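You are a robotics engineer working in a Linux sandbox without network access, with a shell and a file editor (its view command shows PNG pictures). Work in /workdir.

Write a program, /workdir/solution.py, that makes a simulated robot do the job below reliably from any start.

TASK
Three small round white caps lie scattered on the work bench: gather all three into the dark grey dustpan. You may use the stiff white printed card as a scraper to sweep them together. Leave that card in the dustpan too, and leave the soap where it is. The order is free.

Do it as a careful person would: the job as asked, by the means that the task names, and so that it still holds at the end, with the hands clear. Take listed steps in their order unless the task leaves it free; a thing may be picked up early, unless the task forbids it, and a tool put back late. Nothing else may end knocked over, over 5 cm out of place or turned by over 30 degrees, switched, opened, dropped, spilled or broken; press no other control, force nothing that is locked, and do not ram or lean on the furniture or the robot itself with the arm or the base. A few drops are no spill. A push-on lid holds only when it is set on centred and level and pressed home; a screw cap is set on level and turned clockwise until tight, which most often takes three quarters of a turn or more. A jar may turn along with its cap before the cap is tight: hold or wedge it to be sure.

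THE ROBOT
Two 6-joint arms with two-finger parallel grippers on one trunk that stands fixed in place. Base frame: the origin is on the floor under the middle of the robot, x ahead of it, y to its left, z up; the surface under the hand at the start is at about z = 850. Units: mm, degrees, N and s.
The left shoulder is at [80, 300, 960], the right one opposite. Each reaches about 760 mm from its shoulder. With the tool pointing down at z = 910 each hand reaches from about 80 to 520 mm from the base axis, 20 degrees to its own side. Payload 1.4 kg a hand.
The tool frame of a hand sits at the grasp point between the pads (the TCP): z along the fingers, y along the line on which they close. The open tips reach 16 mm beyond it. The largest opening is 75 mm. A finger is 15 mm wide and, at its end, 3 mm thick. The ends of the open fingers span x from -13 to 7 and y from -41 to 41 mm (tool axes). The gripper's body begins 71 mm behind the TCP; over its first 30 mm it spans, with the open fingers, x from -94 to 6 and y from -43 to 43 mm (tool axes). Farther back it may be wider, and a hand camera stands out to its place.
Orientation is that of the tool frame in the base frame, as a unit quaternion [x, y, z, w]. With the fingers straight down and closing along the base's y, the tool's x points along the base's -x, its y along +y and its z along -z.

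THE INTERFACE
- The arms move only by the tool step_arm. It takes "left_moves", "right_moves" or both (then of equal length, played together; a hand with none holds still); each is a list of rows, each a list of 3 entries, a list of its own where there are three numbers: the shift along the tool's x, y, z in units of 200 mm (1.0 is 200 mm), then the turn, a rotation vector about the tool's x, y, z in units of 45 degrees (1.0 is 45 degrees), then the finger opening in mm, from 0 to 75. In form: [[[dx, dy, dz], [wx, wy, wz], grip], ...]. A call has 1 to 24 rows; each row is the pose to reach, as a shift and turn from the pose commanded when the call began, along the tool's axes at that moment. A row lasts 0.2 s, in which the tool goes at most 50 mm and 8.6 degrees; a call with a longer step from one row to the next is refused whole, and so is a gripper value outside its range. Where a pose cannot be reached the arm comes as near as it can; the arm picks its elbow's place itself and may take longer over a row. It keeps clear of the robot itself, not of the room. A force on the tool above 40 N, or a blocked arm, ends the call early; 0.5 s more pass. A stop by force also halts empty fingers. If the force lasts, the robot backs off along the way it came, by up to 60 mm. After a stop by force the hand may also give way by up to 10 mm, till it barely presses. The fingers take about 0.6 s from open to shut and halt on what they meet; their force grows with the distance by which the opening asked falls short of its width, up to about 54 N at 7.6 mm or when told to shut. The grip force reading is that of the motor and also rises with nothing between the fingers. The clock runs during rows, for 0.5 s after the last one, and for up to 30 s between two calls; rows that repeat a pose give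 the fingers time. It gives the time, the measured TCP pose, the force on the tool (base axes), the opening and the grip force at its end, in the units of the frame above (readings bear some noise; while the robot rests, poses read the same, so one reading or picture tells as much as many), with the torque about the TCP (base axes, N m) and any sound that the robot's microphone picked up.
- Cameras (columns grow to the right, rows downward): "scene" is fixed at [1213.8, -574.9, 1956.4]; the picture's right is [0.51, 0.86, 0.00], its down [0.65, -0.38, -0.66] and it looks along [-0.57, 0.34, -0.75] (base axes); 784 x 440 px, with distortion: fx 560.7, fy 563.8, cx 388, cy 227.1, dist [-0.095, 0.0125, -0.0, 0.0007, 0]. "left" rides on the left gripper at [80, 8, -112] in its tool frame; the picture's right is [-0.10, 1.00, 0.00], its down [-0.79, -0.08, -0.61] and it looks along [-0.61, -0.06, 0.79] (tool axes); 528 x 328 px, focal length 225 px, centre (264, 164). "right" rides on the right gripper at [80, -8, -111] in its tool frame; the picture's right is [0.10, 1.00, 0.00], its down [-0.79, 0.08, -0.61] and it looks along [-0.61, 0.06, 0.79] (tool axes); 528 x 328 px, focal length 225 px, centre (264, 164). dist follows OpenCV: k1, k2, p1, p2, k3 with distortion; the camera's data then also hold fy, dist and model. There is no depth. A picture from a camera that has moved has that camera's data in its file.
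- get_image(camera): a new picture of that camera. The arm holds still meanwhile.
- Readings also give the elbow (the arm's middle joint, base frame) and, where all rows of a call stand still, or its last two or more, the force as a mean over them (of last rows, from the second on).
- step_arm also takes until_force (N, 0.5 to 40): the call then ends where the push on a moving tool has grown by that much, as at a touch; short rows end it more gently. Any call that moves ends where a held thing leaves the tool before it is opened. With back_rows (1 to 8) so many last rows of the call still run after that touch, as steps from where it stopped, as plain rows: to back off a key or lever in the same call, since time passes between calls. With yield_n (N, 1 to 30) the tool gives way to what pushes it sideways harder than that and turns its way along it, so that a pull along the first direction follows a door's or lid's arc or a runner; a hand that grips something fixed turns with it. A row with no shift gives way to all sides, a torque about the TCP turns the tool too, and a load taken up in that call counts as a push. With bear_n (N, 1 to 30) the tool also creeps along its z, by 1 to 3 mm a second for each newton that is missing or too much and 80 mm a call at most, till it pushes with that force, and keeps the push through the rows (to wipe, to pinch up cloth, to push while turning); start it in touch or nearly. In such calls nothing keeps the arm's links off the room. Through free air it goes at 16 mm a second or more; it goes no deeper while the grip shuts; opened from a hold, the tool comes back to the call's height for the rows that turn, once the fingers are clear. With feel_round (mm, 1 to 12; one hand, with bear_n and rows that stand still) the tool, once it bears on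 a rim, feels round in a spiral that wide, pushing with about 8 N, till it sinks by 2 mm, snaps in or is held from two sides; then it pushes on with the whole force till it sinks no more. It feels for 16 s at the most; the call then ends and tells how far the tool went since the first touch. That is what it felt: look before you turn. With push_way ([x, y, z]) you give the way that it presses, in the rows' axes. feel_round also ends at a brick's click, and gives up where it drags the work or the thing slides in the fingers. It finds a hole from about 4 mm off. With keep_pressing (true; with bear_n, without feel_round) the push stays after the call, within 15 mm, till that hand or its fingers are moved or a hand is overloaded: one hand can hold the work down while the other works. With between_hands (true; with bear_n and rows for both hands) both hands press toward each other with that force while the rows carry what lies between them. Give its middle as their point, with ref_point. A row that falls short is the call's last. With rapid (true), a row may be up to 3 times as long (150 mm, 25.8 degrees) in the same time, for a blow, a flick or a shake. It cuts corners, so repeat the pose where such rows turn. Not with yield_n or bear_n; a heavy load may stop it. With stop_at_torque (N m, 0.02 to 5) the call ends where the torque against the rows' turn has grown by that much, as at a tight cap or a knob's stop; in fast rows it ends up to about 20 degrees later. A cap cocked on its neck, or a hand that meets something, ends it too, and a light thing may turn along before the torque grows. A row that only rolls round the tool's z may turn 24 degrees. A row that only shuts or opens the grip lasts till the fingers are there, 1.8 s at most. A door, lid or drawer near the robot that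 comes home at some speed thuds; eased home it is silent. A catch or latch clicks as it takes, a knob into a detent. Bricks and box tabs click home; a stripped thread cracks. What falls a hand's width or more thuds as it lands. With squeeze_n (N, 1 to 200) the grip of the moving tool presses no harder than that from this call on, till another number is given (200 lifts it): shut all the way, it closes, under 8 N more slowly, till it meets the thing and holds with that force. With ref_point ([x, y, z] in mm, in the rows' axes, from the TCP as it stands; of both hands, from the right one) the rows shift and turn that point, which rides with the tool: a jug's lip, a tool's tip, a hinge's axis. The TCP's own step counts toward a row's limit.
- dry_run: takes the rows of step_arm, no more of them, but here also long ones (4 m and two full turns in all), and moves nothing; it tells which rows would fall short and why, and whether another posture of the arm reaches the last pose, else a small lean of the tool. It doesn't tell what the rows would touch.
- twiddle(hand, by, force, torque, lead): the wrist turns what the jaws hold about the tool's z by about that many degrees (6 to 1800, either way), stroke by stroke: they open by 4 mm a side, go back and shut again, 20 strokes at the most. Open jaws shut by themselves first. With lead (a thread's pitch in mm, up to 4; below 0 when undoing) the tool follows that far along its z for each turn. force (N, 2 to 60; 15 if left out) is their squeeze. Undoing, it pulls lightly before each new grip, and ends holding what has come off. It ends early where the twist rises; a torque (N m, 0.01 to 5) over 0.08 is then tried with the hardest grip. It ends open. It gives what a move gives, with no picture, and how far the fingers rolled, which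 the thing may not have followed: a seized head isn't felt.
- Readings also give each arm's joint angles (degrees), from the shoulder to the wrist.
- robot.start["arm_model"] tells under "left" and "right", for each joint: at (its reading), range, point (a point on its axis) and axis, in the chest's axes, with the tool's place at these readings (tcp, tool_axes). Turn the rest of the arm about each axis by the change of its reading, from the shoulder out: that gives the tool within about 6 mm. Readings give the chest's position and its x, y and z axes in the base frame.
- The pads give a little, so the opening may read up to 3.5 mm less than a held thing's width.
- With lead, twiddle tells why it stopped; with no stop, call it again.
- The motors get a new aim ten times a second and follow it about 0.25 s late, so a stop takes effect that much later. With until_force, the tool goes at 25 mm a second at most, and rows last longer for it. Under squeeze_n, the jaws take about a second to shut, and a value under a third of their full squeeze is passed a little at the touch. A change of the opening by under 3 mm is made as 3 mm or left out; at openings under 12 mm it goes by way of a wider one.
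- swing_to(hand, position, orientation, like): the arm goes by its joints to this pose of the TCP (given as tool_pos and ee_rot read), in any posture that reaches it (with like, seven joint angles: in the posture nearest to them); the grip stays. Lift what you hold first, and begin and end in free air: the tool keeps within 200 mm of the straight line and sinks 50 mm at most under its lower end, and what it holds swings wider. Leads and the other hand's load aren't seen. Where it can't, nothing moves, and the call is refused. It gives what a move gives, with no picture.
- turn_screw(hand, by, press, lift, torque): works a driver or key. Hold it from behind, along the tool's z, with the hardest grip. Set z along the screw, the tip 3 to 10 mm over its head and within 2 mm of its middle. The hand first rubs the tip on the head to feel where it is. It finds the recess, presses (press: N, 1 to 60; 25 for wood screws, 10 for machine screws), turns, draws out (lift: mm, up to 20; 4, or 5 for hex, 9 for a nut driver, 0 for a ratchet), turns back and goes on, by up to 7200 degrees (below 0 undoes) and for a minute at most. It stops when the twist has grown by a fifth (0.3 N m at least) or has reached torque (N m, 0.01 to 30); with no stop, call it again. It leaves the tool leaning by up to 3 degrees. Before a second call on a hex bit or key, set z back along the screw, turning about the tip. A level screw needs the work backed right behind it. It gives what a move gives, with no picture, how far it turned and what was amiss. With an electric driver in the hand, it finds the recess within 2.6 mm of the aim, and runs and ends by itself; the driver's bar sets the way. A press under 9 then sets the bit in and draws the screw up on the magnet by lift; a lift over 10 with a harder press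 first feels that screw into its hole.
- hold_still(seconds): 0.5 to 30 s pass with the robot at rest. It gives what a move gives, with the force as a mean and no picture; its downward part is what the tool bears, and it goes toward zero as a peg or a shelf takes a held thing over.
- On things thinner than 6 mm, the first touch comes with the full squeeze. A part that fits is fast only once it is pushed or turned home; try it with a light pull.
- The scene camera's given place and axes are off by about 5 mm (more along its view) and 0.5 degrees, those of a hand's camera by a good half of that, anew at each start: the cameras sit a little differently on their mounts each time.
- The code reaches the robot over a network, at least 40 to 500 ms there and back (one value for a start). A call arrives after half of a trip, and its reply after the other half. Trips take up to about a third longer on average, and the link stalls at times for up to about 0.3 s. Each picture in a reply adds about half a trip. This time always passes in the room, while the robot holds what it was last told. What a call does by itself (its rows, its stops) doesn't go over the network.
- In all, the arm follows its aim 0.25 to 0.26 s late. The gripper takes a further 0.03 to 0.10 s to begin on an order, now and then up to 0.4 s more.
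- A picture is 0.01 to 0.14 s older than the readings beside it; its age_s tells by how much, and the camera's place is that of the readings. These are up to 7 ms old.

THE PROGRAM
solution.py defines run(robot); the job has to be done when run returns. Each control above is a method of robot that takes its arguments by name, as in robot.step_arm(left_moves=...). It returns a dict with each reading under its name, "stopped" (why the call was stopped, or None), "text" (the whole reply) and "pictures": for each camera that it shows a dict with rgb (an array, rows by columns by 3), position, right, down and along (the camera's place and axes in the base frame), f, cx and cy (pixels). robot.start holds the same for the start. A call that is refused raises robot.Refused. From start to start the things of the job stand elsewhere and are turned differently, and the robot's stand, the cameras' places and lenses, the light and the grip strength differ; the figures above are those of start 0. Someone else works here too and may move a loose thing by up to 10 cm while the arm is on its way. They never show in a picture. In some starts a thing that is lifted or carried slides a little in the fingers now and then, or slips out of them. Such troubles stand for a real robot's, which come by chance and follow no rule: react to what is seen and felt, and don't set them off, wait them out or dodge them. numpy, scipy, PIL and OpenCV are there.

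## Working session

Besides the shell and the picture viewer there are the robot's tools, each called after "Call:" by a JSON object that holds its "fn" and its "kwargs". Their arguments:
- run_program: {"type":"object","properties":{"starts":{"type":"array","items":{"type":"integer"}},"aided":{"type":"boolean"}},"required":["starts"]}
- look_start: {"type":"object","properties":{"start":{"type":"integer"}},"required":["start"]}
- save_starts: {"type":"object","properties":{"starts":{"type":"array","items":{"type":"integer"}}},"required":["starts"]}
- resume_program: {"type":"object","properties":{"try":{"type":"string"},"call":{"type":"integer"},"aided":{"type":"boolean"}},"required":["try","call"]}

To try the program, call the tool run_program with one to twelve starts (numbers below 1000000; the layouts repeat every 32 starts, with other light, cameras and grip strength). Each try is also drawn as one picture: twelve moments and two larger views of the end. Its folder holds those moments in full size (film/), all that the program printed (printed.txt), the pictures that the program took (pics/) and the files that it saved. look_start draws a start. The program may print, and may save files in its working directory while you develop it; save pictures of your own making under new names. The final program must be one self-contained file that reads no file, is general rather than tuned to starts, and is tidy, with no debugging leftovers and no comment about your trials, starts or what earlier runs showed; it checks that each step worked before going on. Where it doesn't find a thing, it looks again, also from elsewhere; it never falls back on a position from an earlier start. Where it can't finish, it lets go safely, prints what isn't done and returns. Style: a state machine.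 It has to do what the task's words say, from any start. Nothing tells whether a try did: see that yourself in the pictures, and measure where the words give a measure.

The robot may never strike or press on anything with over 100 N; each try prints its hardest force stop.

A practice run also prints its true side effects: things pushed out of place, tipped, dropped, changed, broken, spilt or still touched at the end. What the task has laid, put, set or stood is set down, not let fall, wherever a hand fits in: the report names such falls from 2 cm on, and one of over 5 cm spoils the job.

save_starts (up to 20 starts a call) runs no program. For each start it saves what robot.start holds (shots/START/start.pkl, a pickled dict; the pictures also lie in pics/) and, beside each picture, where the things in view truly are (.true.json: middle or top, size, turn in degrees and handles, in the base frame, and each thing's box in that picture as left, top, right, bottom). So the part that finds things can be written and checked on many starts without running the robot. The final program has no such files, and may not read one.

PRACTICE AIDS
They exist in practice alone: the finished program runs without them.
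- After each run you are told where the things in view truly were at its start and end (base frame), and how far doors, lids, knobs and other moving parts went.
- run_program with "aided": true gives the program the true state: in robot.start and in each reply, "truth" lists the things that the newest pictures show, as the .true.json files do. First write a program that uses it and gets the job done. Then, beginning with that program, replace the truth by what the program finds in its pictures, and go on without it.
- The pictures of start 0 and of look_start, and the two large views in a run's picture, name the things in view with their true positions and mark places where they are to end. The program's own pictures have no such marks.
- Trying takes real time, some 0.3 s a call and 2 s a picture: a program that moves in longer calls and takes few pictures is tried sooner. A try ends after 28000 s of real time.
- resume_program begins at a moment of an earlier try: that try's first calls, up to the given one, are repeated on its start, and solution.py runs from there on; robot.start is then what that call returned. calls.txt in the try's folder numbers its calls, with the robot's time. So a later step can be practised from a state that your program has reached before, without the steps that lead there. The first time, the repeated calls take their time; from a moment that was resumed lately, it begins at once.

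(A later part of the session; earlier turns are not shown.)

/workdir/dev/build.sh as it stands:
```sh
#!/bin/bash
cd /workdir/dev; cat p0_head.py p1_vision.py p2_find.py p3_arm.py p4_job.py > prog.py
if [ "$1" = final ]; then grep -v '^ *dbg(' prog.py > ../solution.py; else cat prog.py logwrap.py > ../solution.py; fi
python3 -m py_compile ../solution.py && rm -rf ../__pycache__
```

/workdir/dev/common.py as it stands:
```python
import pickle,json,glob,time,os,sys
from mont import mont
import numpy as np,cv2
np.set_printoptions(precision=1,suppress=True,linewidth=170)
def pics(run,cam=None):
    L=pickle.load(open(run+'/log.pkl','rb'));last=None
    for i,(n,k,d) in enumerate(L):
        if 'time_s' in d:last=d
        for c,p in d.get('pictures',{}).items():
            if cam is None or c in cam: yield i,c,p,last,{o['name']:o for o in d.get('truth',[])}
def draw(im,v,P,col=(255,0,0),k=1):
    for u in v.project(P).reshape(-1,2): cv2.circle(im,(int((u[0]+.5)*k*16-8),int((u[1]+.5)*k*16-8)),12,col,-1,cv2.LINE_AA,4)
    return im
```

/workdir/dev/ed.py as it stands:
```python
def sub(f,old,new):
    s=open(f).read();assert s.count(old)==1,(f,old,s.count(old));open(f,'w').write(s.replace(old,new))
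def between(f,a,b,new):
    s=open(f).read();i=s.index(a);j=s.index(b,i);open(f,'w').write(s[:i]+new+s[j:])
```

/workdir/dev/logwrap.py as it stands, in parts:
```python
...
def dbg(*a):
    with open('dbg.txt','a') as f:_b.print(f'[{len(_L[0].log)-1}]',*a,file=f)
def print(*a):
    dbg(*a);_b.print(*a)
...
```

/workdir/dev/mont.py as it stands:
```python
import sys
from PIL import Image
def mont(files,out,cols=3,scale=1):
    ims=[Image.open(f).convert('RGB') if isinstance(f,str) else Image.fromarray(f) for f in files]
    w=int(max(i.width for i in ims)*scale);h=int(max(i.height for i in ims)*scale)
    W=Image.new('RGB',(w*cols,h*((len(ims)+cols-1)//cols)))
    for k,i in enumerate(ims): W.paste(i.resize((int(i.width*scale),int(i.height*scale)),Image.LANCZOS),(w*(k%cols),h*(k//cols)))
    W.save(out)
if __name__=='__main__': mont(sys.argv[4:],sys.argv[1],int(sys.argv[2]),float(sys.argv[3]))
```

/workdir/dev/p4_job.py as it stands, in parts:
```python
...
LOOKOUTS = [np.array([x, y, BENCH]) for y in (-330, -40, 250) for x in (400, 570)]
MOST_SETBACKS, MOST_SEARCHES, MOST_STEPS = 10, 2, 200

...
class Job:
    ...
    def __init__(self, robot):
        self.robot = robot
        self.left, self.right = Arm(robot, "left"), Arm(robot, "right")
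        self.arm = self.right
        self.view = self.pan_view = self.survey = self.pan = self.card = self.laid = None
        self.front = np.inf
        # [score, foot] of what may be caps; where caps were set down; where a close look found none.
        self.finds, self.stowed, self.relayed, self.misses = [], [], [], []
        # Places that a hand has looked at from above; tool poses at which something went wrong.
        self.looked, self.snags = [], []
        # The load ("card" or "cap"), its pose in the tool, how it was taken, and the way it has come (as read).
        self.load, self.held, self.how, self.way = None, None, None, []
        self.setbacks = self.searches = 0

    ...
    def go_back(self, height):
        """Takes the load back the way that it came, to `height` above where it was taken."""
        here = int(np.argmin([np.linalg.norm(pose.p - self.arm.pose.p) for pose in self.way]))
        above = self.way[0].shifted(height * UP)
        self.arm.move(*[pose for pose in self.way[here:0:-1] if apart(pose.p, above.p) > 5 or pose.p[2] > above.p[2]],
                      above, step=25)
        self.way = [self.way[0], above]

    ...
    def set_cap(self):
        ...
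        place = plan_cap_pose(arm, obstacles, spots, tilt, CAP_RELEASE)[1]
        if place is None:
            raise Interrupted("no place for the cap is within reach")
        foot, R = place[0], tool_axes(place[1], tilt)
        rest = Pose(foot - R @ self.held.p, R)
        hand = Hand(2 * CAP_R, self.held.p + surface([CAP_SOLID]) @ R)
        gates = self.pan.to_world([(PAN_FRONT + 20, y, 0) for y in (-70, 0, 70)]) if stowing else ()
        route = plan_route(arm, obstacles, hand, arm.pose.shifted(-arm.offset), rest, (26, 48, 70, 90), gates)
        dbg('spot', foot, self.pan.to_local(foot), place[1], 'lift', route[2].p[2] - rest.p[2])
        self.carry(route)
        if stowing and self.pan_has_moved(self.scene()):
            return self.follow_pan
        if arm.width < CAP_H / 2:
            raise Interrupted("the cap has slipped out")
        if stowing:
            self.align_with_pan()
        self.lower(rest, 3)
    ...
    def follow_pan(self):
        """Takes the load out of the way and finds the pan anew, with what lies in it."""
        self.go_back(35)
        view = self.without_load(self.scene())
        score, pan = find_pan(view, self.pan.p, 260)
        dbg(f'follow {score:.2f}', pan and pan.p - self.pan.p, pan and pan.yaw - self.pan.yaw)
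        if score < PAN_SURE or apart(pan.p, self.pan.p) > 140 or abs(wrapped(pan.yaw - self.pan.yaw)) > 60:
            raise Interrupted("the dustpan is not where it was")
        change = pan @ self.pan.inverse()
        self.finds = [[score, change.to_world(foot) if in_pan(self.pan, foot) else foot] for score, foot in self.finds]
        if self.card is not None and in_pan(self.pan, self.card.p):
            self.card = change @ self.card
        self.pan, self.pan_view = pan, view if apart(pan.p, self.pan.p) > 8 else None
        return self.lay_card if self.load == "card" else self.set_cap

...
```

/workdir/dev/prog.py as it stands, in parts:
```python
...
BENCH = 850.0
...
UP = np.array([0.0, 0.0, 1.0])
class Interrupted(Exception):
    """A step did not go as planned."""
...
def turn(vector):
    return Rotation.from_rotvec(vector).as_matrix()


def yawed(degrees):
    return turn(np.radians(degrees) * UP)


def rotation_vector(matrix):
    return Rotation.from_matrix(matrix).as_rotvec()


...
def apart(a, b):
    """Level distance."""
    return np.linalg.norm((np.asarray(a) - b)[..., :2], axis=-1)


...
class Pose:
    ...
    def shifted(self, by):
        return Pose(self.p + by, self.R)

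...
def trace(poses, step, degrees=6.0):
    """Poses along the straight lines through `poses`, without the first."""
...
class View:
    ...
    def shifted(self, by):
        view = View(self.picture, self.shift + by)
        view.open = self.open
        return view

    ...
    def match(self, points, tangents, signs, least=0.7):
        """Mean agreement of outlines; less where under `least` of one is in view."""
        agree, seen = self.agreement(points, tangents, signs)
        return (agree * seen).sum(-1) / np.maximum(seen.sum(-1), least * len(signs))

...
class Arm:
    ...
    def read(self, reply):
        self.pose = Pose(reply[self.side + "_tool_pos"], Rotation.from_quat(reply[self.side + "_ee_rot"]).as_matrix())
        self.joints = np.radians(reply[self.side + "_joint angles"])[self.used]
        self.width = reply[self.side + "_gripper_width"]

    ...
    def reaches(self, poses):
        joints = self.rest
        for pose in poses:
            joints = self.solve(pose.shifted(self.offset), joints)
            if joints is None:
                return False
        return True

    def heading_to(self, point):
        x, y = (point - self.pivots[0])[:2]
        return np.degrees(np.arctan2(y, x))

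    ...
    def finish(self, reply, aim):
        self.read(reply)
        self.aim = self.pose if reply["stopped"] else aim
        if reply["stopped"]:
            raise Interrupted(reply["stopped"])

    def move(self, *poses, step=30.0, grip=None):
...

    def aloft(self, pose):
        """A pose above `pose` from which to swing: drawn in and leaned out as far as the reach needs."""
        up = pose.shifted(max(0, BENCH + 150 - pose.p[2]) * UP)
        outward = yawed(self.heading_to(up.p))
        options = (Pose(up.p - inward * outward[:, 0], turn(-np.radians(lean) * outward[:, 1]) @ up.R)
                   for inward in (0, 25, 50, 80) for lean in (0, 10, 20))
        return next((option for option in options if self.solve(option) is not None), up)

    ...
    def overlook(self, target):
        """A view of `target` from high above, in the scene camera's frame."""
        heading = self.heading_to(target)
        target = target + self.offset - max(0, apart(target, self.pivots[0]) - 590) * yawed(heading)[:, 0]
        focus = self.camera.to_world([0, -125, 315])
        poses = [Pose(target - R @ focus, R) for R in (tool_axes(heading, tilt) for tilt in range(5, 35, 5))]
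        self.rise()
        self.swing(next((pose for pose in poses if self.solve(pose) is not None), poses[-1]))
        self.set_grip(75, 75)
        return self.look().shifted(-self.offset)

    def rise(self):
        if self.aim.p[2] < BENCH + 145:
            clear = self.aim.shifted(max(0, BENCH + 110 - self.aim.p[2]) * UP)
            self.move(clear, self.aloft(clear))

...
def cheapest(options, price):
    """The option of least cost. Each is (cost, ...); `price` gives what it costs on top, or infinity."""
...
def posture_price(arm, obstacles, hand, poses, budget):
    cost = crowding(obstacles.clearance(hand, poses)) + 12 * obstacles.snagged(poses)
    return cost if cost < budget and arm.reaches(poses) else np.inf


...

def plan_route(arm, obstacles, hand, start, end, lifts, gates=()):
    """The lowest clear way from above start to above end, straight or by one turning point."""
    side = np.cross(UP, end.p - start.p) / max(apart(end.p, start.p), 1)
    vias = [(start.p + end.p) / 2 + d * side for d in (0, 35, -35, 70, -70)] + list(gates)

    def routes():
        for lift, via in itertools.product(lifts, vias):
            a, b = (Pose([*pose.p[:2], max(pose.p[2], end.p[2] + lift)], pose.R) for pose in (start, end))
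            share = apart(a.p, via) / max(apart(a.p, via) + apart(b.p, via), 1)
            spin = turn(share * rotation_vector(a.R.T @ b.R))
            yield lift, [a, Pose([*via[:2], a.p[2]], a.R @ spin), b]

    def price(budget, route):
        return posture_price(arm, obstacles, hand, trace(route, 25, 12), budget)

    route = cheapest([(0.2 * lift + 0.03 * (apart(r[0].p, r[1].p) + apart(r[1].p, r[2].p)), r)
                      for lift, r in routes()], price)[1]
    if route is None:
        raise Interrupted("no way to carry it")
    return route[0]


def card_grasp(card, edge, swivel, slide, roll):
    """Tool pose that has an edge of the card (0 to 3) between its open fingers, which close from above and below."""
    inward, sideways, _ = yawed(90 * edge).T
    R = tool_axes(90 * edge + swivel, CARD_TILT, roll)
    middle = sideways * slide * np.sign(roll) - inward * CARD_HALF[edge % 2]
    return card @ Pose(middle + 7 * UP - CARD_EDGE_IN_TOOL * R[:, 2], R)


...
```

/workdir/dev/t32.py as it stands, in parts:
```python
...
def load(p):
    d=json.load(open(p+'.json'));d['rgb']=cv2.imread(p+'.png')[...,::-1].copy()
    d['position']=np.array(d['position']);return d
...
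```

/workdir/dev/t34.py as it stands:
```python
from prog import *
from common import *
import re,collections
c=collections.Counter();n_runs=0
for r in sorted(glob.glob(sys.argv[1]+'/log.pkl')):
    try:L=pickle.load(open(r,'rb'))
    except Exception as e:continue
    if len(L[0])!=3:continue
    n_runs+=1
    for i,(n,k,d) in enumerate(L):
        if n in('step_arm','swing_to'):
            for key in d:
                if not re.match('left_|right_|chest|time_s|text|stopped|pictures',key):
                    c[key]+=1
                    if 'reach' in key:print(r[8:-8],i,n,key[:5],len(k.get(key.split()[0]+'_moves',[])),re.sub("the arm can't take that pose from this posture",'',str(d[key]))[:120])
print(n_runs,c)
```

```bash
cd /workdir/dev; cat > t37.py <<'E'
from prog import *
from common import *
import re,os
for r in sorted(glob.glob('../runs/*/log.pkl')):
    try:L=pickle.load(open(r,'rb'))
    except Exception as e:continue
    if len(L[0])!=3:continue
    for i,(n,k,d) in enumerate(L):
        if n in('step_arm','swing_to'):
            for key in d:
                if 'reach' in key:
                    side=key.split()[0]
                    rows=k.get(side+'_moves',[])
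                    prev=[x for x in L[:i] if side+'_tool_pos' in x[2]][-1][2]
                    print(r[8:-8],i,n,side,len(rows),str(d[key])[:400])
                    print('    from',prev[side+'_tool_pos'],'to',d[side+'_tool_pos'],'asked',np.round(np.array(rows[-1][0])*200,1) if rows else None,'joints',d[side+'_joint angles'])
                    f=os.path.dirname(r)+'/dbg.txt'
                    if os.path.exists(f):
                        st=[l.strip() for l in open(f) if re.match(r'\[(\d+)\]',l) and int(re.match(r'\[(\d+)\]',l).group(1))<i]
                        print('    ',st[-2:])
E
python3 t37.py; python3 - <<'E'
import pickle
L=pickle.load(open('/workdir/runs/028_start137/log.pkl','rb'))
print(L[0][2]['arm_model']['right'])
E
```

```text
010_start14 81 step_arm left 7 row 1 (row 1: the arm can't take that pose from this posture; short by 27.0 mm and 0.0 degrees)
    from [599.8, 113.7, 912.3] to [599.8, 113.7, 912.2] asked [-42.9  -0.  -84.3] joints [20.5, 66.2, 0.0, 19.2, 68.2, 100.1, 20.3]
     ['[79] STATE recover', '[80] STATE look_round']
010_start14 87 step_arm left 6 row 5 (row 5: the arm can't take that pose from this posture; short by 8.0 mm and 0.0 degrees)
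    from [547.6, 121.9, 957.8] to [594.2, 115.7, 908.0] asked [-24.9 -10.4  68. ] joints [20.5, 68.3, 0.0, 15.6, 71.6, 100.2, 20.2]
     ['[83] plan left (inf, None, None) (np.float64(10.077416271668316), np.float64(1.9625759453695295), 27)', '[86] sight 0.73 [624.1 115.5 853.3] err [-23.4  -8.4 108.2]']
010_start14 89 step_arm left 7 row 3 (row 3: the arm can't take that pose from this posture; short by 7.0 mm and 0.0 degrees)
    from [594.2, 115.7, 908.0] to [600.1, 114.4, 903.4] asked [-6.7 -3.9 40.1] joints [20.4, 69.0, 0.0, 15.4, 70.0, 100.2, 20.2]
     ['[86] sight 0.73 [624.1 115.5 853.3] err [-23.4  -8.4 108.2]', '[88] sight 0.84 [624.5 112.7 857. ] err [-6.9 -4.2 40. ]']
010_start14 91 step_arm left 3 row 2 (row 2: the arm can't take that pose from this posture; short by 8.0 mm and 0.0 degrees)
    from [600.1, 114.4, 903.4] to [603.2, 113.2, 898.5] asked [-1.  -1.7 12.5] joints [20.4, 70.3, 0.0, 14.1, 69.8, 100.2, 20.2]
     ['[88] sight 0.84 [624.5 112.7 857. ] err [-6.9 -4.2 40. ]', '[90] sight 0.84 [623.7 113.  857.1] err [-3.7 -2.3 32.4]']
010_start14 99 step_arm left 9 row 1 (row 1: the arm can't take that pose from this posture; short by 22.0 mm and 0.0 degrees)
    from [602.7, 113.2, 894.9] to [599.6, 114.1, 887.3] asked [ -62.9   -0.  -123.5] joints [20.4, 71.1, 0.0, 14.6, 70.1, 100.0, 20.2]
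     ['[97] STATE recover', '[98] STATE look_round']
013_start100001 142 step_arm right 10 row 9 (row 9: joint 4 at its end (1 is at the shoulder); short by 5.0 mm and 0.0 degrees)
    from [419.7, 26.1, 867.8] to [418.8, 24.7, 958.7] asked [-22.2  -0.7 -99.9] joints [42.4, 57.3, 0.0, 23.0, 87.5, 85.6, -19.5]
     ['[140] STATE set_cap', '[141] spot [ 430.4 -220.1  854. ] [-39. -51.   4.] -82.81115357578346 lift 90.0']
015_start100024 96 step_arm right 9 row 8 (row 8: the arm can't take that pose from this posture; short by 5.0 mm and 0.0 degrees)
    from [369.6, 134.4, 869.5] to [368.8, 134.4, 944.2] asked [-31.   2. -79.] joints [54.4, 63.3, 0.0, 15.9, 79.2, 89.1, -0.9]
     ['[94] STATE set_cap', '[95] spot [ 420.2 -302.5  853.8] [ 29. -17.   4.] -0.4067936131747178 lift 70.0']
015_start100024 101 step_arm right 10 row 8 (row 8: joint 3 at its end (1 is at the shoulder); short by 7.0 mm and 0.0 degrees)
    from [420.4, -31.5, 942.2] to [372.5, 132.5, 929.2] asked [-49.5 157.7  61.9] joints [54.0, 60.4, 0.0, 25.1, 73.6, 89.1, -1.2]
     ['[98] FAULT pan', '[99] STATE follow_pan']
015_start100024 104 step_arm right 6 row 1 (row 1: the arm can't take that pose from this posture; short by 5.0 mm and 0.0 degrees)
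    from [372.5, 132.5, 929.2] to [372.6, 132.7, 940.3] asked [-23.8  -4.  -53.8] joints [54.0, 62.5, 0.0, 18.3, 77.6, 89.0, -1.2]
     ['[102] STATE set_cap', '[103] spot [ 420.3 -302.4  853.7] [ 29. -17.   4.] -0.40411944707467284 lift 90.0']
015_start100024 151 step_arm right 10 row 8 (row 8: the arm can't take that pose from this posture; short by 11.0 mm and 0.0 degrees)
    from [384.0, 121.6, 869.3] to [383.8, 120.0, 945.9] asked [-37.6   2.3 -96.5] joints [52.2, 61.4, 0.0, 19.2, 78.1, 89.1, -1.0]
     ['[149] STATE set_cap', '[150] spot [ 404.8 -231.3  853.9] [-39. -17.   4.] 106.24475764634542 lift 90.0']
021_start82 60 step_arm right 6 row 5 (row 5: the arm can't take that pose from this posture; short by 9.0 mm and 0.0 degrees)
    from [430.5, 139.0, 871.2] to [429.9, 138.2, 913.7] asked [-29.3  -0.  -50.6] joints [49.8, 66.3, 0.0, 18.7, 67.3, 89.8, -0.1]
     ['[58] STATE set_cap', '[59] spot [ 395.7 -229.8  854. ] [29. 68.  4.] 11.837633191834836 lift 48.0']
028_start137 76 step_arm right 8 row 5 (row 5: the arm can't take that pose from this posture; short by 12.0 mm and 0.0 degrees)
    from [374.8, 145.7, 871.7] to [374.4, 143.9, 910.5] asked [-30.2   2.7 -75.4] joints [54.5, 68.3, 0.0, 13.8, 77.1, 89.6, 0.6]
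     ['[74] STATE set_cap', '[75] spot [ 334.5 -300.   853.9] [ 29. -85.   4.] -19.983892632842174 lift 70.0']
{'at': [-0.28, 26.82, 0.0, 93.29, 59.85, 89.66, -0.2], 'range': [[-148.0, 173.0], [-88.0, 118.0], [0.0, 0.0], [2.0, 175.0], [-88.0, 88.0], [2.0, 178.0], [-118.0, 118.0]], 'point': [[60.0, -300.0, -40.9], [80.0, -300.1, 0.0], [80.0, -300.1, 0.0], [199.1, -300.6, 235.6], [441.2, -301.8, 164.6], [480.7, -302.0, 90.6], [441.2, -301.6, 55.3]], 'axis': [[0.0, 0.0, 1.0], [0.0048, 1.0, 0.0], [0.0, 0.0, 0.0], [0.0048, 1.0, 0.0], [0.0048, 1.0, 0.0], [-1.0, 0.0048, -0.0007], [0.0007, 0.0059, -1.0]], 'slides': [False, False, False, False, False, False, False], 'tcp': [397.3, -300.8, -75.7], 'tool_axes': [[-1.0, 0.0013, -0.0007], [0.0013, 1.0, 0.0059], [0.0007, 0.0059, -1.0]]}
```

```bash
cd /workdir/dev; cp prog.py attic/prog_before_reachfix.py; cat > /tmp/e1.py <<'E'
from ed import *
f='p3_arm.py'
sub(f,'''        self.read(reply)
        self.aim = self.pose if reply["stopped"] else aim
        if reply["stopped"]:
            raise Interrupted(reply["stopped"])
''','''        """Rows count from the pose last commanded; after a move that was cut short, that is where the arm stands."""
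        self.read(reply)
        cut_short = reply["stopped"] or "out of reach" in reply["text"]
        self.aim = self.pose if cut_short else aim
        if reply["stopped"] or np.linalg.norm(self.aim.p - aim.p) > 15:
            raise Interrupted(reply["stopped"] or "the arm has fallen short")
''')
sub(f,'''    def aloft(self, pose):
        """A pose above `pose` from which to swing: drawn in and leaned out as far as the reach needs."""
        up = pose.shifted(max(0, BENCH + 150 - pose.p[2]) * UP)
''','''    def aloft(self, pose, height=150):
        """A pose above `pose` from which to swing: drawn in and leaned out as far as the reach needs."""
        up = pose.shifted(max(0, BENCH + height - pose.p[2]) * UP)
''')
sub(f,'''            clear = self.aim.shifted(max(0, BENCH + 110 - self.aim.p[2]) * UP)
''','''            clear = self.aloft(self.aim, 110)
''')
sub(f,'''        heading = self.heading_to(target)
        target = target + self.offset - max(0, apart(target, self.pivots[0]) - 590) * yawed(heading)[:, 0]
''','''        heading, distance = self.heading_to(target), apart(target, self.pivots[0])
        target = target + self.offset + (np.clip(distance, 230, 590) - distance) * yawed(heading)[:, 0]
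''')
between(f,'def plan_route(','def card_grasp(','''def plan_route(arm, obstacles, hand, start, end, lifts, gates=()):
    """The lowest clear way from above start to above end, by one turning point.

    Far out the arm cannot lift high, so a way may also set off at the lowest lift and climb to its turning point."""
    side = np.cross(UP, end.p - start.p) / max(apart(end.p, start.p), 1)
    vias = [(start.p + end.p) / 2 + d * side for d in (0, 35, -35, 70, -70)] + list(gates)

    def lifted(pose, lift):
        return Pose([*pose.p[:2], max(pose.p[2], end.p[2] + lift)], pose.R)

    def routes():
        for lift, via in itertools.product(lifts, vias):
            there, onward = apart(start.p, via), apart(end.p, via)
            spin = turn(there / max(there + onward, 1) * rotation_vector(start.R.T @ end.R))
            middle = lifted(Pose([*via[:2], start.p[2]], start.R @ spin), lift)
            for first in sorted({lifts[0], lift}):
                cost = 0.2 * lift + 0.03 * (there + onward) + 0.02 * (lift - first)
                yield cost, [lifted(start, first), middle, lifted(end, lift)]

    def price(budget, route):
        return posture_price(arm, obstacles, hand, trace(route, 25, 12), budget) if arm.reaches(route[:1]) else np.inf

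    route = cheapest(routes(), price)[1]
    if route is None:
        raise Interrupted("no way to carry it")
    return route[0]


''')
f='p4_job.py'
sub(f,'MOST_SETBACKS, MOST_SEARCHES, MOST_STEPS = 10, 2, 200','MOST_SETBACKS, MOST_SEARCHES, MOST_PAN_MOVES, MOST_STEPS = 10, 2, 3, 200')
sub(f,'self.setbacks = self.searches = 0','self.setbacks = self.searches = self.pan_moves = 0')
sub(f,'''        self.go_back(35)
        view =''','''        self.pan_moves += 1
        if self.pan_moves > MOST_PAN_MOVES:
            print("The dustpan keeps moving.")
            return None
        self.go_back(35)
        view =''')
sub(f,"'lift', route[2].p[2] - rest.p[2])","'lift', route[2].p[2] - rest.p[2], 'first', route[0].p[2] - rest.p[2])")
E
python3 /tmp/e1.py; ./build.sh; awk 'length>120' prog.py | grep -v dbg; cat fake.py | head -60; cat faults.py; cat fb.sh
```

```text
# offline check of the planners on saved starts
from prog import *
from common import *
import prog
class Fake:
    Refused=KeyError
    def __init__(s,start,scene):s.start=start;s.scene=scene
    def get_image(s,camera):return {'pictures':{'scene':s.scene}}
if __name__=='__main__':
  for run in sys.argv[1:]:
    L=pickle.load(open(f'../runs/{run}/log.pkl','rb'))
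    sc=[p for i,c,p,d,T in pics(f'../runs/{run}',['scene'])][1]
    j=Job(Fake(L[0][2],sc))
    for a in(j.left,j.right):a.aim=a.pose=a.home;a.joints=a.solve(a.home)
    t=time.time();j.look_round();print('t',time.time()-t)
    t=time.time();how=plan_card_grasp(j.right,j.obstacles(but=j.card),j.card);print(how,time.time()-t)
    t=time.time();r=plan_card_rest(j.right,j.obstacles(),j.pan,Pose([-6,0,42],[[1,0,0],[0,0,1],[0,-1,0]]),90);print(j.pan.to_local(r.p),r.R[:,2]*100,time.time()-t)
    for f in j.caps:
        t=time.time();print(f,plan_cap(j.right,j.obstacles(but=f),f,j.pan_spots()),plan_cap(j.left,j.obstacles(but=f),f,j.relay_spots(f)),j.relay_spots(f)[0],time.time()-t)
    v=j.survey.view;im=v.picture['rgb'].copy();im[v.open==0]//=2
    c=j.survey.clutter;draw(im,v,c[c[:,2]==850][::2]);draw(im,v,c[c[:,2]==914][::2],(255,255,0));draw(im,v,j.survey.places[j.survey.free>60][::2],(0,255,0))
    mont([im],f'../m_{run[-1]}.png',1)

# ---- dev only: emulated troubles
import random as _rnd
FAULTS=__FAULTS__
_carry=Job.carry;_n={'cap':0,'card':0}
def carry(self,route):
    _n[self.load]+=1
    f=FAULTS.get((self.load,_n[self.load]))
    if f is None:return _carry(self,route)
    if f=='pan':
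        _carry(self,route)
        true=self.pan;self.pan=true@Pose([-30,55,0],yawed(8));ch=self.pan@true.inverse()
        self.finds=[[s,ch.to_world(p) if in_pan(true,p) else p] for s,p in self.finds]
        if self.card is not None and in_pan(true,self.card.p):self.card=ch@self.card
        def once(view):
            del self.pan_has_moved;return True
        self.pan_has_moved=once;dbg('FAULT pan');return
    arm=self.arm;route=[p.shifted(arm.offset) for p in route]
    self.way+=trace([arm.aim]+route,25)
    arm.move(route[0],step=12)
    path=trace([arm.aim]+route[1:],25);k=max(1,int(f*len(path)))
    arm.play([(p,0) for p in path[:k-1]]+[(path[k-1],46)]*3+[(path[k-1],0)]*4)
    dbg('FAULT slip',self.load,arm.pose.p)
    raise Interrupted('emulated slip')
Job.carry=carry
#!/bin/bash
cd /workdir/dev; ./build.sh; sed "s/__FAULTS__/$1/" faults.py >> ../solution.pyTraceback (most recent call last):
  File "/tmp/e1.py", line 1, in <module>
    from ed import *
ModuleNotFoundError: No module named 'ed'
```

```bash
cd /workdir/dev; PYTHONPATH=. python3 /tmp/e1.py && ./build.sh; awk 'length>120' prog.py | grep -v dbg; diff attic/prog_before_reachfix.py prog.py | head -120
cat >> ../solution.py <<'E'

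_fp=find_pan;_n=[0]
def find_pan(view,centre,half):
    if view.lens is not None:
        _n[0]+=1
        if _n[0] in (1,2,4):return 0.,None
    return _fp(view,centre,half)
E
```

```text
687a688
>         """Rows count from the pose last commanded; after a move that was cut short, that is where the arm stands."""
689,691c690,693
<         self.aim = self.pose if reply["stopped"] else aim
<         if reply["stopped"]:
<             raise Interrupted(reply["stopped"])
---
>         cut_short = reply["stopped"] or "out of reach" in reply["text"]
>         self.aim = self.pose if cut_short else aim
>         if reply["stopped"] or np.linalg.norm(self.aim.p - aim.p) > 15:
>             raise Interrupted(reply["stopped"] or "the arm has fallen short")
712c714
<     def aloft(self, pose):
---
>     def aloft(self, pose, height=150):
714c716
<         up = pose.shifted(max(0, BENCH + 150 - pose.p[2]) * UP)
---
>         up = pose.shifted(max(0, BENCH + height - pose.p[2]) * UP)
727,728c729,730
<         heading = self.heading_to(target)
<         target = target + self.offset - max(0, apart(target, self.pivots[0]) - 590) * yawed(heading)[:, 0]
---
>         heading, distance = self.heading_to(target), apart(target, self.pivots[0])
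>         target = target + self.offset + (np.clip(distance, 230, 590) - distance) * yawed(heading)[:, 0]
738c740
<             clear = self.aim.shifted(max(0, BENCH + 110 - self.aim.p[2]) * UP)
---
>             clear = self.aloft(self.aim, 110)
844c846,848
<     """The lowest clear way from above start to above end, straight or by one turning point."""
---
>     """The lowest clear way from above start to above end, by one turning point.
> 
>     Far out the arm cannot lift high, so a way may also set off at the lowest lift and climb to its turning point."""
847a852,854
>     def lifted(pose, lift):
>         return Pose([*pose.p[:2], max(pose.p[2], end.p[2] + lift)], pose.R)
> 
850,853c857,862
<             a, b = (Pose([*pose.p[:2], max(pose.p[2], end.p[2] + lift)], pose.R) for pose in (start, end))
<             share = apart(a.p, via) / max(apart(a.p, via) + apart(b.p, via), 1)
<             spin = turn(share * rotation_vector(a.R.T @ b.R))
<             yield lift, [a, Pose([*via[:2], a.p[2]], a.R @ spin), b]
---
>             there, onward = apart(start.p, via), apart(end.p, via)
>             spin = turn(there / max(there + onward, 1) * rotation_vector(start.R.T @ end.R))
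>             middle = lifted(Pose([*via[:2], start.p[2]], start.R @ spin), lift)
>             for first in sorted({lifts[0], lift}):
>                 cost = 0.2 * lift + 0.03 * (there + onward) + 0.02 * (lift - first)
>                 yield cost, [lifted(start, first), middle, lifted(end, lift)]
856c865
<         return posture_price(arm, obstacles, hand, trace(route, 25, 12), budget)
---
>         return posture_price(arm, obstacles, hand, trace(route, 25, 12), budget) if arm.reaches(route[:1]) else np.inf
858,859c867
<     route = cheapest([(0.2 * lift + 0.03 * (apart(r[0].p, r[1].p) + apart(r[1].p, r[2].p)), r)
<                       for lift, r in routes()], price)[1]
---
>     route = cheapest(routes(), price)[1]
961c969
< MOST_SETBACKS, MOST_SEARCHES, MOST_STEPS = 10, 2, 200
---
> MOST_SETBACKS, MOST_SEARCHES, MOST_PAN_MOVES, MOST_STEPS = 10, 2, 3, 200
984c992
<         self.setbacks = self.searches = 0
---
>         self.setbacks = self.searches = self.pan_moves = 0
1351c1359
<         dbg('spot', foot, self.pan.to_local(foot), place[1], 'lift', route[2].p[2] - rest.p[2])
---
>         dbg('spot', foot, self.pan.to_local(foot), place[1], 'lift', route[2].p[2] - rest.p[2], 'first', route[0].p[2] - rest.p[2])
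1371a1380,1383
>         self.pan_moves += 1
>         if self.pan_moves > MOST_PAN_MOVES:
>             print("The dustpan keeps moving.")
>             return None
```

Call:
{"fn": "run_program", "kwargs": {"starts": [137,82,100024,100001]}}

```text
start 137: the program ran to its end; ended at 248 s after 164 calls; force stops 0; side effects: none; picture: runs/029_start137/film.png
truly, at the start (base frame, mm): lime shampoo cap middle [360.0, 20.0, 860.0], turned 90.0 degrees; dustpan middle [431.0, -234.0, 882.0], turned -95.0 degrees; gummy bottle cap middle [510.0, 170.0, 860.0], turned 90.0 degrees; musk shampoo cap middle [380.0, 140.0, 860.0], turned 90.0 degrees; shelf care card middle [500.0, 30.0, 914.0], turned 90.0 degrees; self-inking stamp middle [620.0, -470.0, 894.0], turned -90.0 degrees; stamp's sprung foot middle [620.0, -470.0, 869.0], slid to -0.0 (shut 0.0, open 12.0); dusty rose soap pack middle [680.0, 245.0, 879.0], turned 90.0 degrees; shea soap box middle [500.0, 30.0, 882.0], turned 90.0 degrees; sticky herbal soap pack middle [680.0, -130.0, 878.0], turned 90.0 degrees; dusty lemon soap pack middle [690.0, 130.0, 878.0], turned 90.0 degrees; dusty aqua soap pack middle [670.0, 0.0, 878.0], turned 90.0 degrees; scan key middle [800.0, -370.0, 879.0], slid to -0.0 (shut 0.0, open 2.0)
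truly, at the end (base frame, mm): lime shampoo cap middle [414.0, -305.0, 864.0], turned 63.0 degrees; dustpan middle [431.0, -234.0, 882.0], turned -95.0 degrees; gummy bottle cap middle [429.0, -251.0, 864.0], turned 96.0 degrees; musk shampoo cap middle [357.0, -256.0, 864.0], turned 2.0 degrees; shelf care card middle [485.0, -283.0, 854.0], turned 85.0 degrees
truly, parts that move: stamp's sprung foot slides from 0 (shut) to 12 (open) mm: -0 at the start, -0 to -0 on the way, -0 at the end; scan key slides from 0 (shut) to 2 (open) mm: -0 at the start, -0 to -0 on the way, -0 at the end; kitchen scale tare button slides from 0 (shut) to 2 (open) mm: -0 at the start, -0 to -0 on the way, -0 at the end; top pedestal drawer slides from 0 (shut) to 455 (open) mm: 0 at the start, 0 to 0 on the way, 0 at the end
set_cap: no way to carry it
Done: the three caps and the card lie in the dustpan.

start 82: the program ran to its end; ended at 212 s after 137 calls; force stops 0; side effects: none; picture: runs/029_start82/film.png
truly, at the start (base frame, mm): lime shampoo cap middle [410.0, 20.0, 860.0], turned 90.0 degrees; dustpan middle [476.0, -279.0, 882.0], turned 105.0 degrees; gummy bottle cap middle [560.0, 170.0, 860.0], turned 90.0 degrees; musk shampoo cap middle [430.0, 140.0, 860.0], turned 90.0 degrees; shelf care card middle [550.0, 30.0, 914.0], turned 90.0 degrees; shea soap box middle [550.0, 30.0, 882.0], turned 90.0 degrees; dusty rose soap pack middle [730.0, 245.0, 879.0], turned 90.0 degrees; dusty lemon soap pack middle [740.0, 130.0, 878.0], turned 90.0 degrees; self-inking stamp middle [670.0, -470.0, 894.0], turned -90.0 degrees; stamp's sprung foot middle [670.0, -470.0, 869.0], slid to -0.0 (shut 0.0, open 12.0); dusty aqua soap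 pack middle [720.0, 0.0, 878.0], turned 90.0 degrees
truly, at the end (base frame, mm): lime shampoo cap middle [387.0, -219.0, 864.0], turned 62.0 degrees; dustpan middle [476.0, -278.0, 882.0], turned 105.0 degrees; gummy bottle cap middle [421.0, -269.0, 864.0], turned -42.0 degrees; musk shampoo cap middle [534.0, -188.0, 864.0], turned 54.0 degrees; shelf care card middle [478.0, -221.0, 854.0], turned 106.0 degrees
truly, parts that move: stamp's sprung foot slides from 0 (shut) to 12 (open) mm: -0 at the start, -0 to -0 on the way, -0 at the end; scan key slides from 0 (shut) to 2 (open) mm: -0 at the start, -0 to -0 on the way, -0 at the end; kitchen scale tare button slides from 0 (shut) to 2 (open) mm: -0 at the start, -0 to -0 on the way, -0 at the end
Done: the three caps and the card lie in the dustpan.

start 100024: the program ran to its end; ended at 231 s after 171 calls; force stops 0; side effects: none; picture: runs/029_start100024/film.png
truly, at the start (base frame, mm): lime shampoo cap middle [360.0, 70.0, 860.0], turned 90.0 degrees; dustpan middle [422.0, -235.0, 882.0], turned -75.0 degrees; gummy bottle cap middle [510.0, 220.0, 860.0], turned 90.0 degrees; musk shampoo cap middle [380.0, 190.0, 860.0], turned 90.0 degrees; shelf care card middle [500.0, 80.0, 914.0], turned 90.0 degrees; shea soap box middle [500.0, 80.0, 882.0], turned 90.0 degrees; self-inking stamp middle [620.0, -420.0, 894.0], turned -90.0 degrees; stamp's sprung foot middle [620.0, -420.0, 869.0], slid to -0.0 (shut 0.0, open 12.0); dusty rose soap pack middle [680.0, 295.0, 879.0], turned 90.0 degrees; dusty lemon soap pack middle [690.0, 180.0, 878.0], turned 90.0 degrees; sticky herbal soap pack middle [680.0, -80.0, 878.0], turned 90.0 degrees; dusty aqua soap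 pack middle [670.0, 50.0, 878.0], turned 90.0 degrees
truly, at the end (base frame, mm): lime shampoo cap middle [424.0, -305.0, 864.0], turned 40.0 degrees; dustpan middle [422.0, -232.0, 882.0], turned -76.0 degrees; gummy bottle cap middle [415.0, -258.0, 864.0], turned 113.0 degrees; musk shampoo cap middle [347.0, -299.0, 864.0], turned 21.0 degrees; shelf care card middle [484.0, -268.0, 854.0], turned 103.0 degrees
truly, parts that move: stamp's sprung foot slides from 0 (shut) to 12 (open) mm: -0 at the start, -0 to -0 on the way, -0 at the end; print key slides from 0 (shut) to 2 (open) mm: -0 at the start, -0 to -0 on the way, -0 at the end; spray bottle trigger turns from 0 (shut) to 20 (open) degrees: -0 at the start, -0 to -0 on the way, -0 at the end; scan key slides from 0 (shut) to 2 (open) mm: -0 at the start, -0 to -0 on the way, -0 at the end; top pedestal drawer slides from 0 (shut) to 455 (open) mm: 0 at the start, 0 to 0 on the way, 0 at the end
Done: the three caps and the card lie in the dustpan.

start 100001: the program ran to its end; ended at 230 s after 160 calls; force stops 0; side effects: none; picture: runs/029_start100001/film.png
truly, at the start (base frame, mm): lime shampoo cap middle [410.0, 70.0, 860.0], turned 90.0 degrees; dustpan middle [482.0, -209.0, 882.0], turned -80.0 degrees; gummy bottle cap middle [560.0, 220.0, 860.0], turned 90.0 degrees; musk shampoo cap middle [430.0, 190.0, 860.0], turned 90.0 degrees; shelf care card middle [550.0, 80.0, 914.0], turned 90.0 degrees; shea soap box middle [550.0, 80.0, 882.0], turned 90.0 degrees; self-inking stamp middle [670.0, -420.0, 894.0], turned -90.0 degrees; stamp's sprung foot middle [670.0, -420.0, 869.0], slid to -0.0 (shut 0.0, open 12.0); dusty rose soap pack middle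 [730.0, 295.0, 879.0], turned 90.0 degrees; dusty lemon soap pack middle [740.0, 180.0, 878.0], turned 90.0 degrees; sticky herbal soap pack middle [730.0, -80.0, 878.0], turned 90.0 degrees; dusty aqua soap pack middle [720.0, 50.0, 878.0], turned 90.0 degrees
truly, at the end (base frame, mm): lime shampoo cap middle [479.0, -274.0, 864.0], turned 45.0 degrees; dustpan middle [481.0, -209.0, 882.0], turned -80.0 degrees; gummy bottle cap middle [433.0, -241.0, 864.0], turned 141.0 degrees; musk shampoo cap middle [410.0, -297.0, 864.0], turned 5.0 degrees; shelf care card middle [553.0, -252.0, 854.0], turned 99.0 degrees
truly, parts that move: stamp's sprung foot slides from 0 (shut) to 12 (open) mm: -0 at the start, -0 to -0 on the way, -0 at the end; scan key slides from 0 (shut) to 2 (open) mm: -0 at the start, -0 to -0 on the way, -0 at the end; kitchen scale tare button slides from 0 (shut) to 2 (open) mm: -0 at the start, -0 to -0 on the way, -0 at the end; print key slides from 0 (shut) to 2 (open) mm: -0 at the start, -0 to -0 on the way, -0 at the end
Done: the three caps and the card lie in the dustpan.
```

```bash
cd /workdir/dev; python3 t34.py '../runs/029*'; grep -h -n 'spot\|plan\|no way\|STATE [rps]' ../runs/029_start137/dbg.txt; for s in 82 100024 100001; do echo $s; grep -h 'spot\|plan' ../runs/029_start$s/dbg.txt; done
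```

```text
4 Counter({"right joints allow a turn about the tool's z of": 227, "left joints allow a turn about the tool's z of": 93})
1:[0] STATE prepare
8:[7] STATE search
12:[10] STATE search
31:[36] STATE search
35:[39] STATE search
41:[43] plan right [ 2.9 26.9 20. ] [ 8.  26.5 20. ]
46:[52] STATE set_cap
47:[53] spot [ 409.3 -298.5  853.8] [ 29. -17.   4.] 0.2607360809595909 lift 70.0 first 70.0
58:[66] plan right [ 2.4 54.  20. ] [  1.9 -27.1  20. ]
64:[77] STATE set_cap
65:[78] set_cap: no way to carry it
66:[78] STATE recover
67:[79] STATE put_back
72:[86] STATE search
76:[89] STATE search
80:[92] STATE search
86:[96] plan right [ 3.8 74.4 27. ] [  2.  -26.9  20. ]
91:[105] STATE set_cap
92:[106] spot [ 362.2 -263.6  853.7] [ -5. -68.   4.] -13.119239076496761 lift 70.0 first 70.0
102:[119] plan left [97.4 46.3 46. ] [  3.7 -16.5  20. ]
108:[130] STATE set_cap
109:[130] spot [370.  42. 850.] [-315.2  -83.5    0.1] -39.758271840671796 lift 26.0 first 26.0
118:[141] plan right [ 7.9 47.8 20. ] [  1.6 -38.7  20. ]
123:[150] STATE set_cap
124:[151] spot [ 424.1 -258.   853.9] [-22.  -0.   4.] 76.59451405117696 lift 90.0 first 90.0
82
[44] plan right [ 0.  42.3 20. ] [  7.4 -38.5  20. ]
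[54] spot [ 389.2 -219.2  854. ] [29. 68.  4.] 13.804125082908724 lift 26.0 first 26.0
[67] plan right [ 4.  49.9 34. ] [  3.6 -22.9  20. ]
[77] spot [ 543.1 -187.9  854.1] [ 29. -85.   4.] 13.075518086237608 lift 48.0 first 48.0
[94] plan left [inf nan nan] [  5.1 -14.5  20. ]
[103] spot [424.   6. 850.] [238.8 -22.9   0.1] -38.92571110126801 lift 48.0 first 48.0
[114] plan right [ 4.2 40.1 20. ] [ 11.3 -38.7  20. ]
[124] spot [ 425.9 -273.8  854.1] [-22.  51.   4.] -65.88259804056025 lift 48.0 first 48.0
100024
[49] plan right [ 0.  51.7 20. ] [  1.4 -36.8  20. ]
[59] spot [ 420.2 -289.1  854.1] [ 29. -17.   4.] 1.7107690872575763 lift 90.0 first 90.0
[72] plan left [ 8.  57.6 34. ] [  2.8 -18.   20. ]
[81] spot [352.  60. 850.] [-337.2   10.    -0. ] -39.41947893343862 lift 26.0 first 26.0
[102] plan right [ 0.8 50.6 20. ] [  9.6 -38.6  34. ]
[112] spot [ 347.5 -289.4  853.7] [ 29. -85.   4.] 2.0872121093973814 lift 70.0 first 70.0
[128] plan left [inf nan nan] [ 4.6 -9.  20. ]
[137] spot [352.  60. 850.] [-336.2    7.1   -0. ] -39.41947893343862 lift 26.0 first 26.0
[148] plan right [ 9.6 49.9 20. ] [  3.7 -38.4  20. ]
[158] spot [ 408.  -250.1  853.9] [-22. -17.   4.] 103.14601705167004 lift 90.0 first 90.0
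100001
[35] plan right [ 0.  47.2 20. ] [  2.2 -34.8  20. ]
[45] spot [ 465.6 -281.8  853.3] [ 29. -17.   4.] 2.587947850899276 lift 70.0 first 70.0
[58] plan left [13.7 53.6 40. ] [  3.9 -17.3  20. ]
[68] plan left [13.4 53.6 40. ] [  3.8 -17.3  20. ]
[77] spot [406.   6. 850.] [-265.9  -23.     0.5] -40.34530383227643 lift 26.0 first 26.0
[88] plan right [ 5.9 61.8 12. ] [ 10.9 -38.9  20. ]
[98] spot [ 394.  -298.6  854. ] [ 29. -85.   4.] 0.2507949183148499 lift 70.0 first 70.0
[111] plan left [inf nan nan] [ 5.4 -9.8 20. ]
[126] spot [406.  24. 850.] [-286.1  -14.3   -0.1] -38.568817715179215 lift 26.0 first 26.0
[137] plan right [12.4 23.8 20. ] [ 12.4 -36.2  20. ]
[147] spot [ 418.1 -242.3  854. ] [-22. -51.   4.] 104.16224812606227 lift 70.0 first 70.0
```

```bash
cd /workdir/dev; cat > /tmp/e2.py <<'E'
from ed import *
f='p3_arm.py'
between(f,'def plan_route(','def card_grasp(','''def plan_route(arm, obstacles, hand, start, end, lifts, gates=()):
    """The lowest clear way from above start to above end, by one turning point.

    Far out the arm cannot lift high: the way then sets off lower and climbs to its turning point."""
    def lifted(pose, lift):
        return Pose([*pose.p[:2], max(pose.p[2], end.p[2] + lift)], pose.R)

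    def routes():
        for lift, via in itertools.product(lifts, vias):
            there, onward = apart(start.p, via), apart(end.p, via)
            spin = turn(there / max(there + onward, 1) * rotation_vector(start.R.T @ end.R))
            middle = lifted(Pose([*via[:2], start.p[2]], start.R @ spin), lift)
            yield 0.2 * lift + 0.03 * (there + onward), [lifted(start, min(lift, highest)), middle, lifted(end, lift)]

    def price(budget, route):
        return posture_price(arm, obstacles, hand, trace(route, 25, 12), budget)

    side = np.cross(UP, end.p - start.p) / max(apart(end.p, start.p), 1)
    vias = [(start.p + end.p) / 2 + d * side for d in (0, 35, -35, 70, -70)] + list(gates)
    highest = max((lift for lift in lifts if arm.reaches([lifted(start, lift)])), default=min(lifts))
    route = cheapest(routes(), price)[1]
    if route is None:
        raise Interrupted("no way to carry it")
    return route[0]


''')
E
PYTHONPATH=. python3 /tmp/e2.py && ./build.sh; awk 'length>120' prog.py | grep -v dbg
```

```text
(no output)
```

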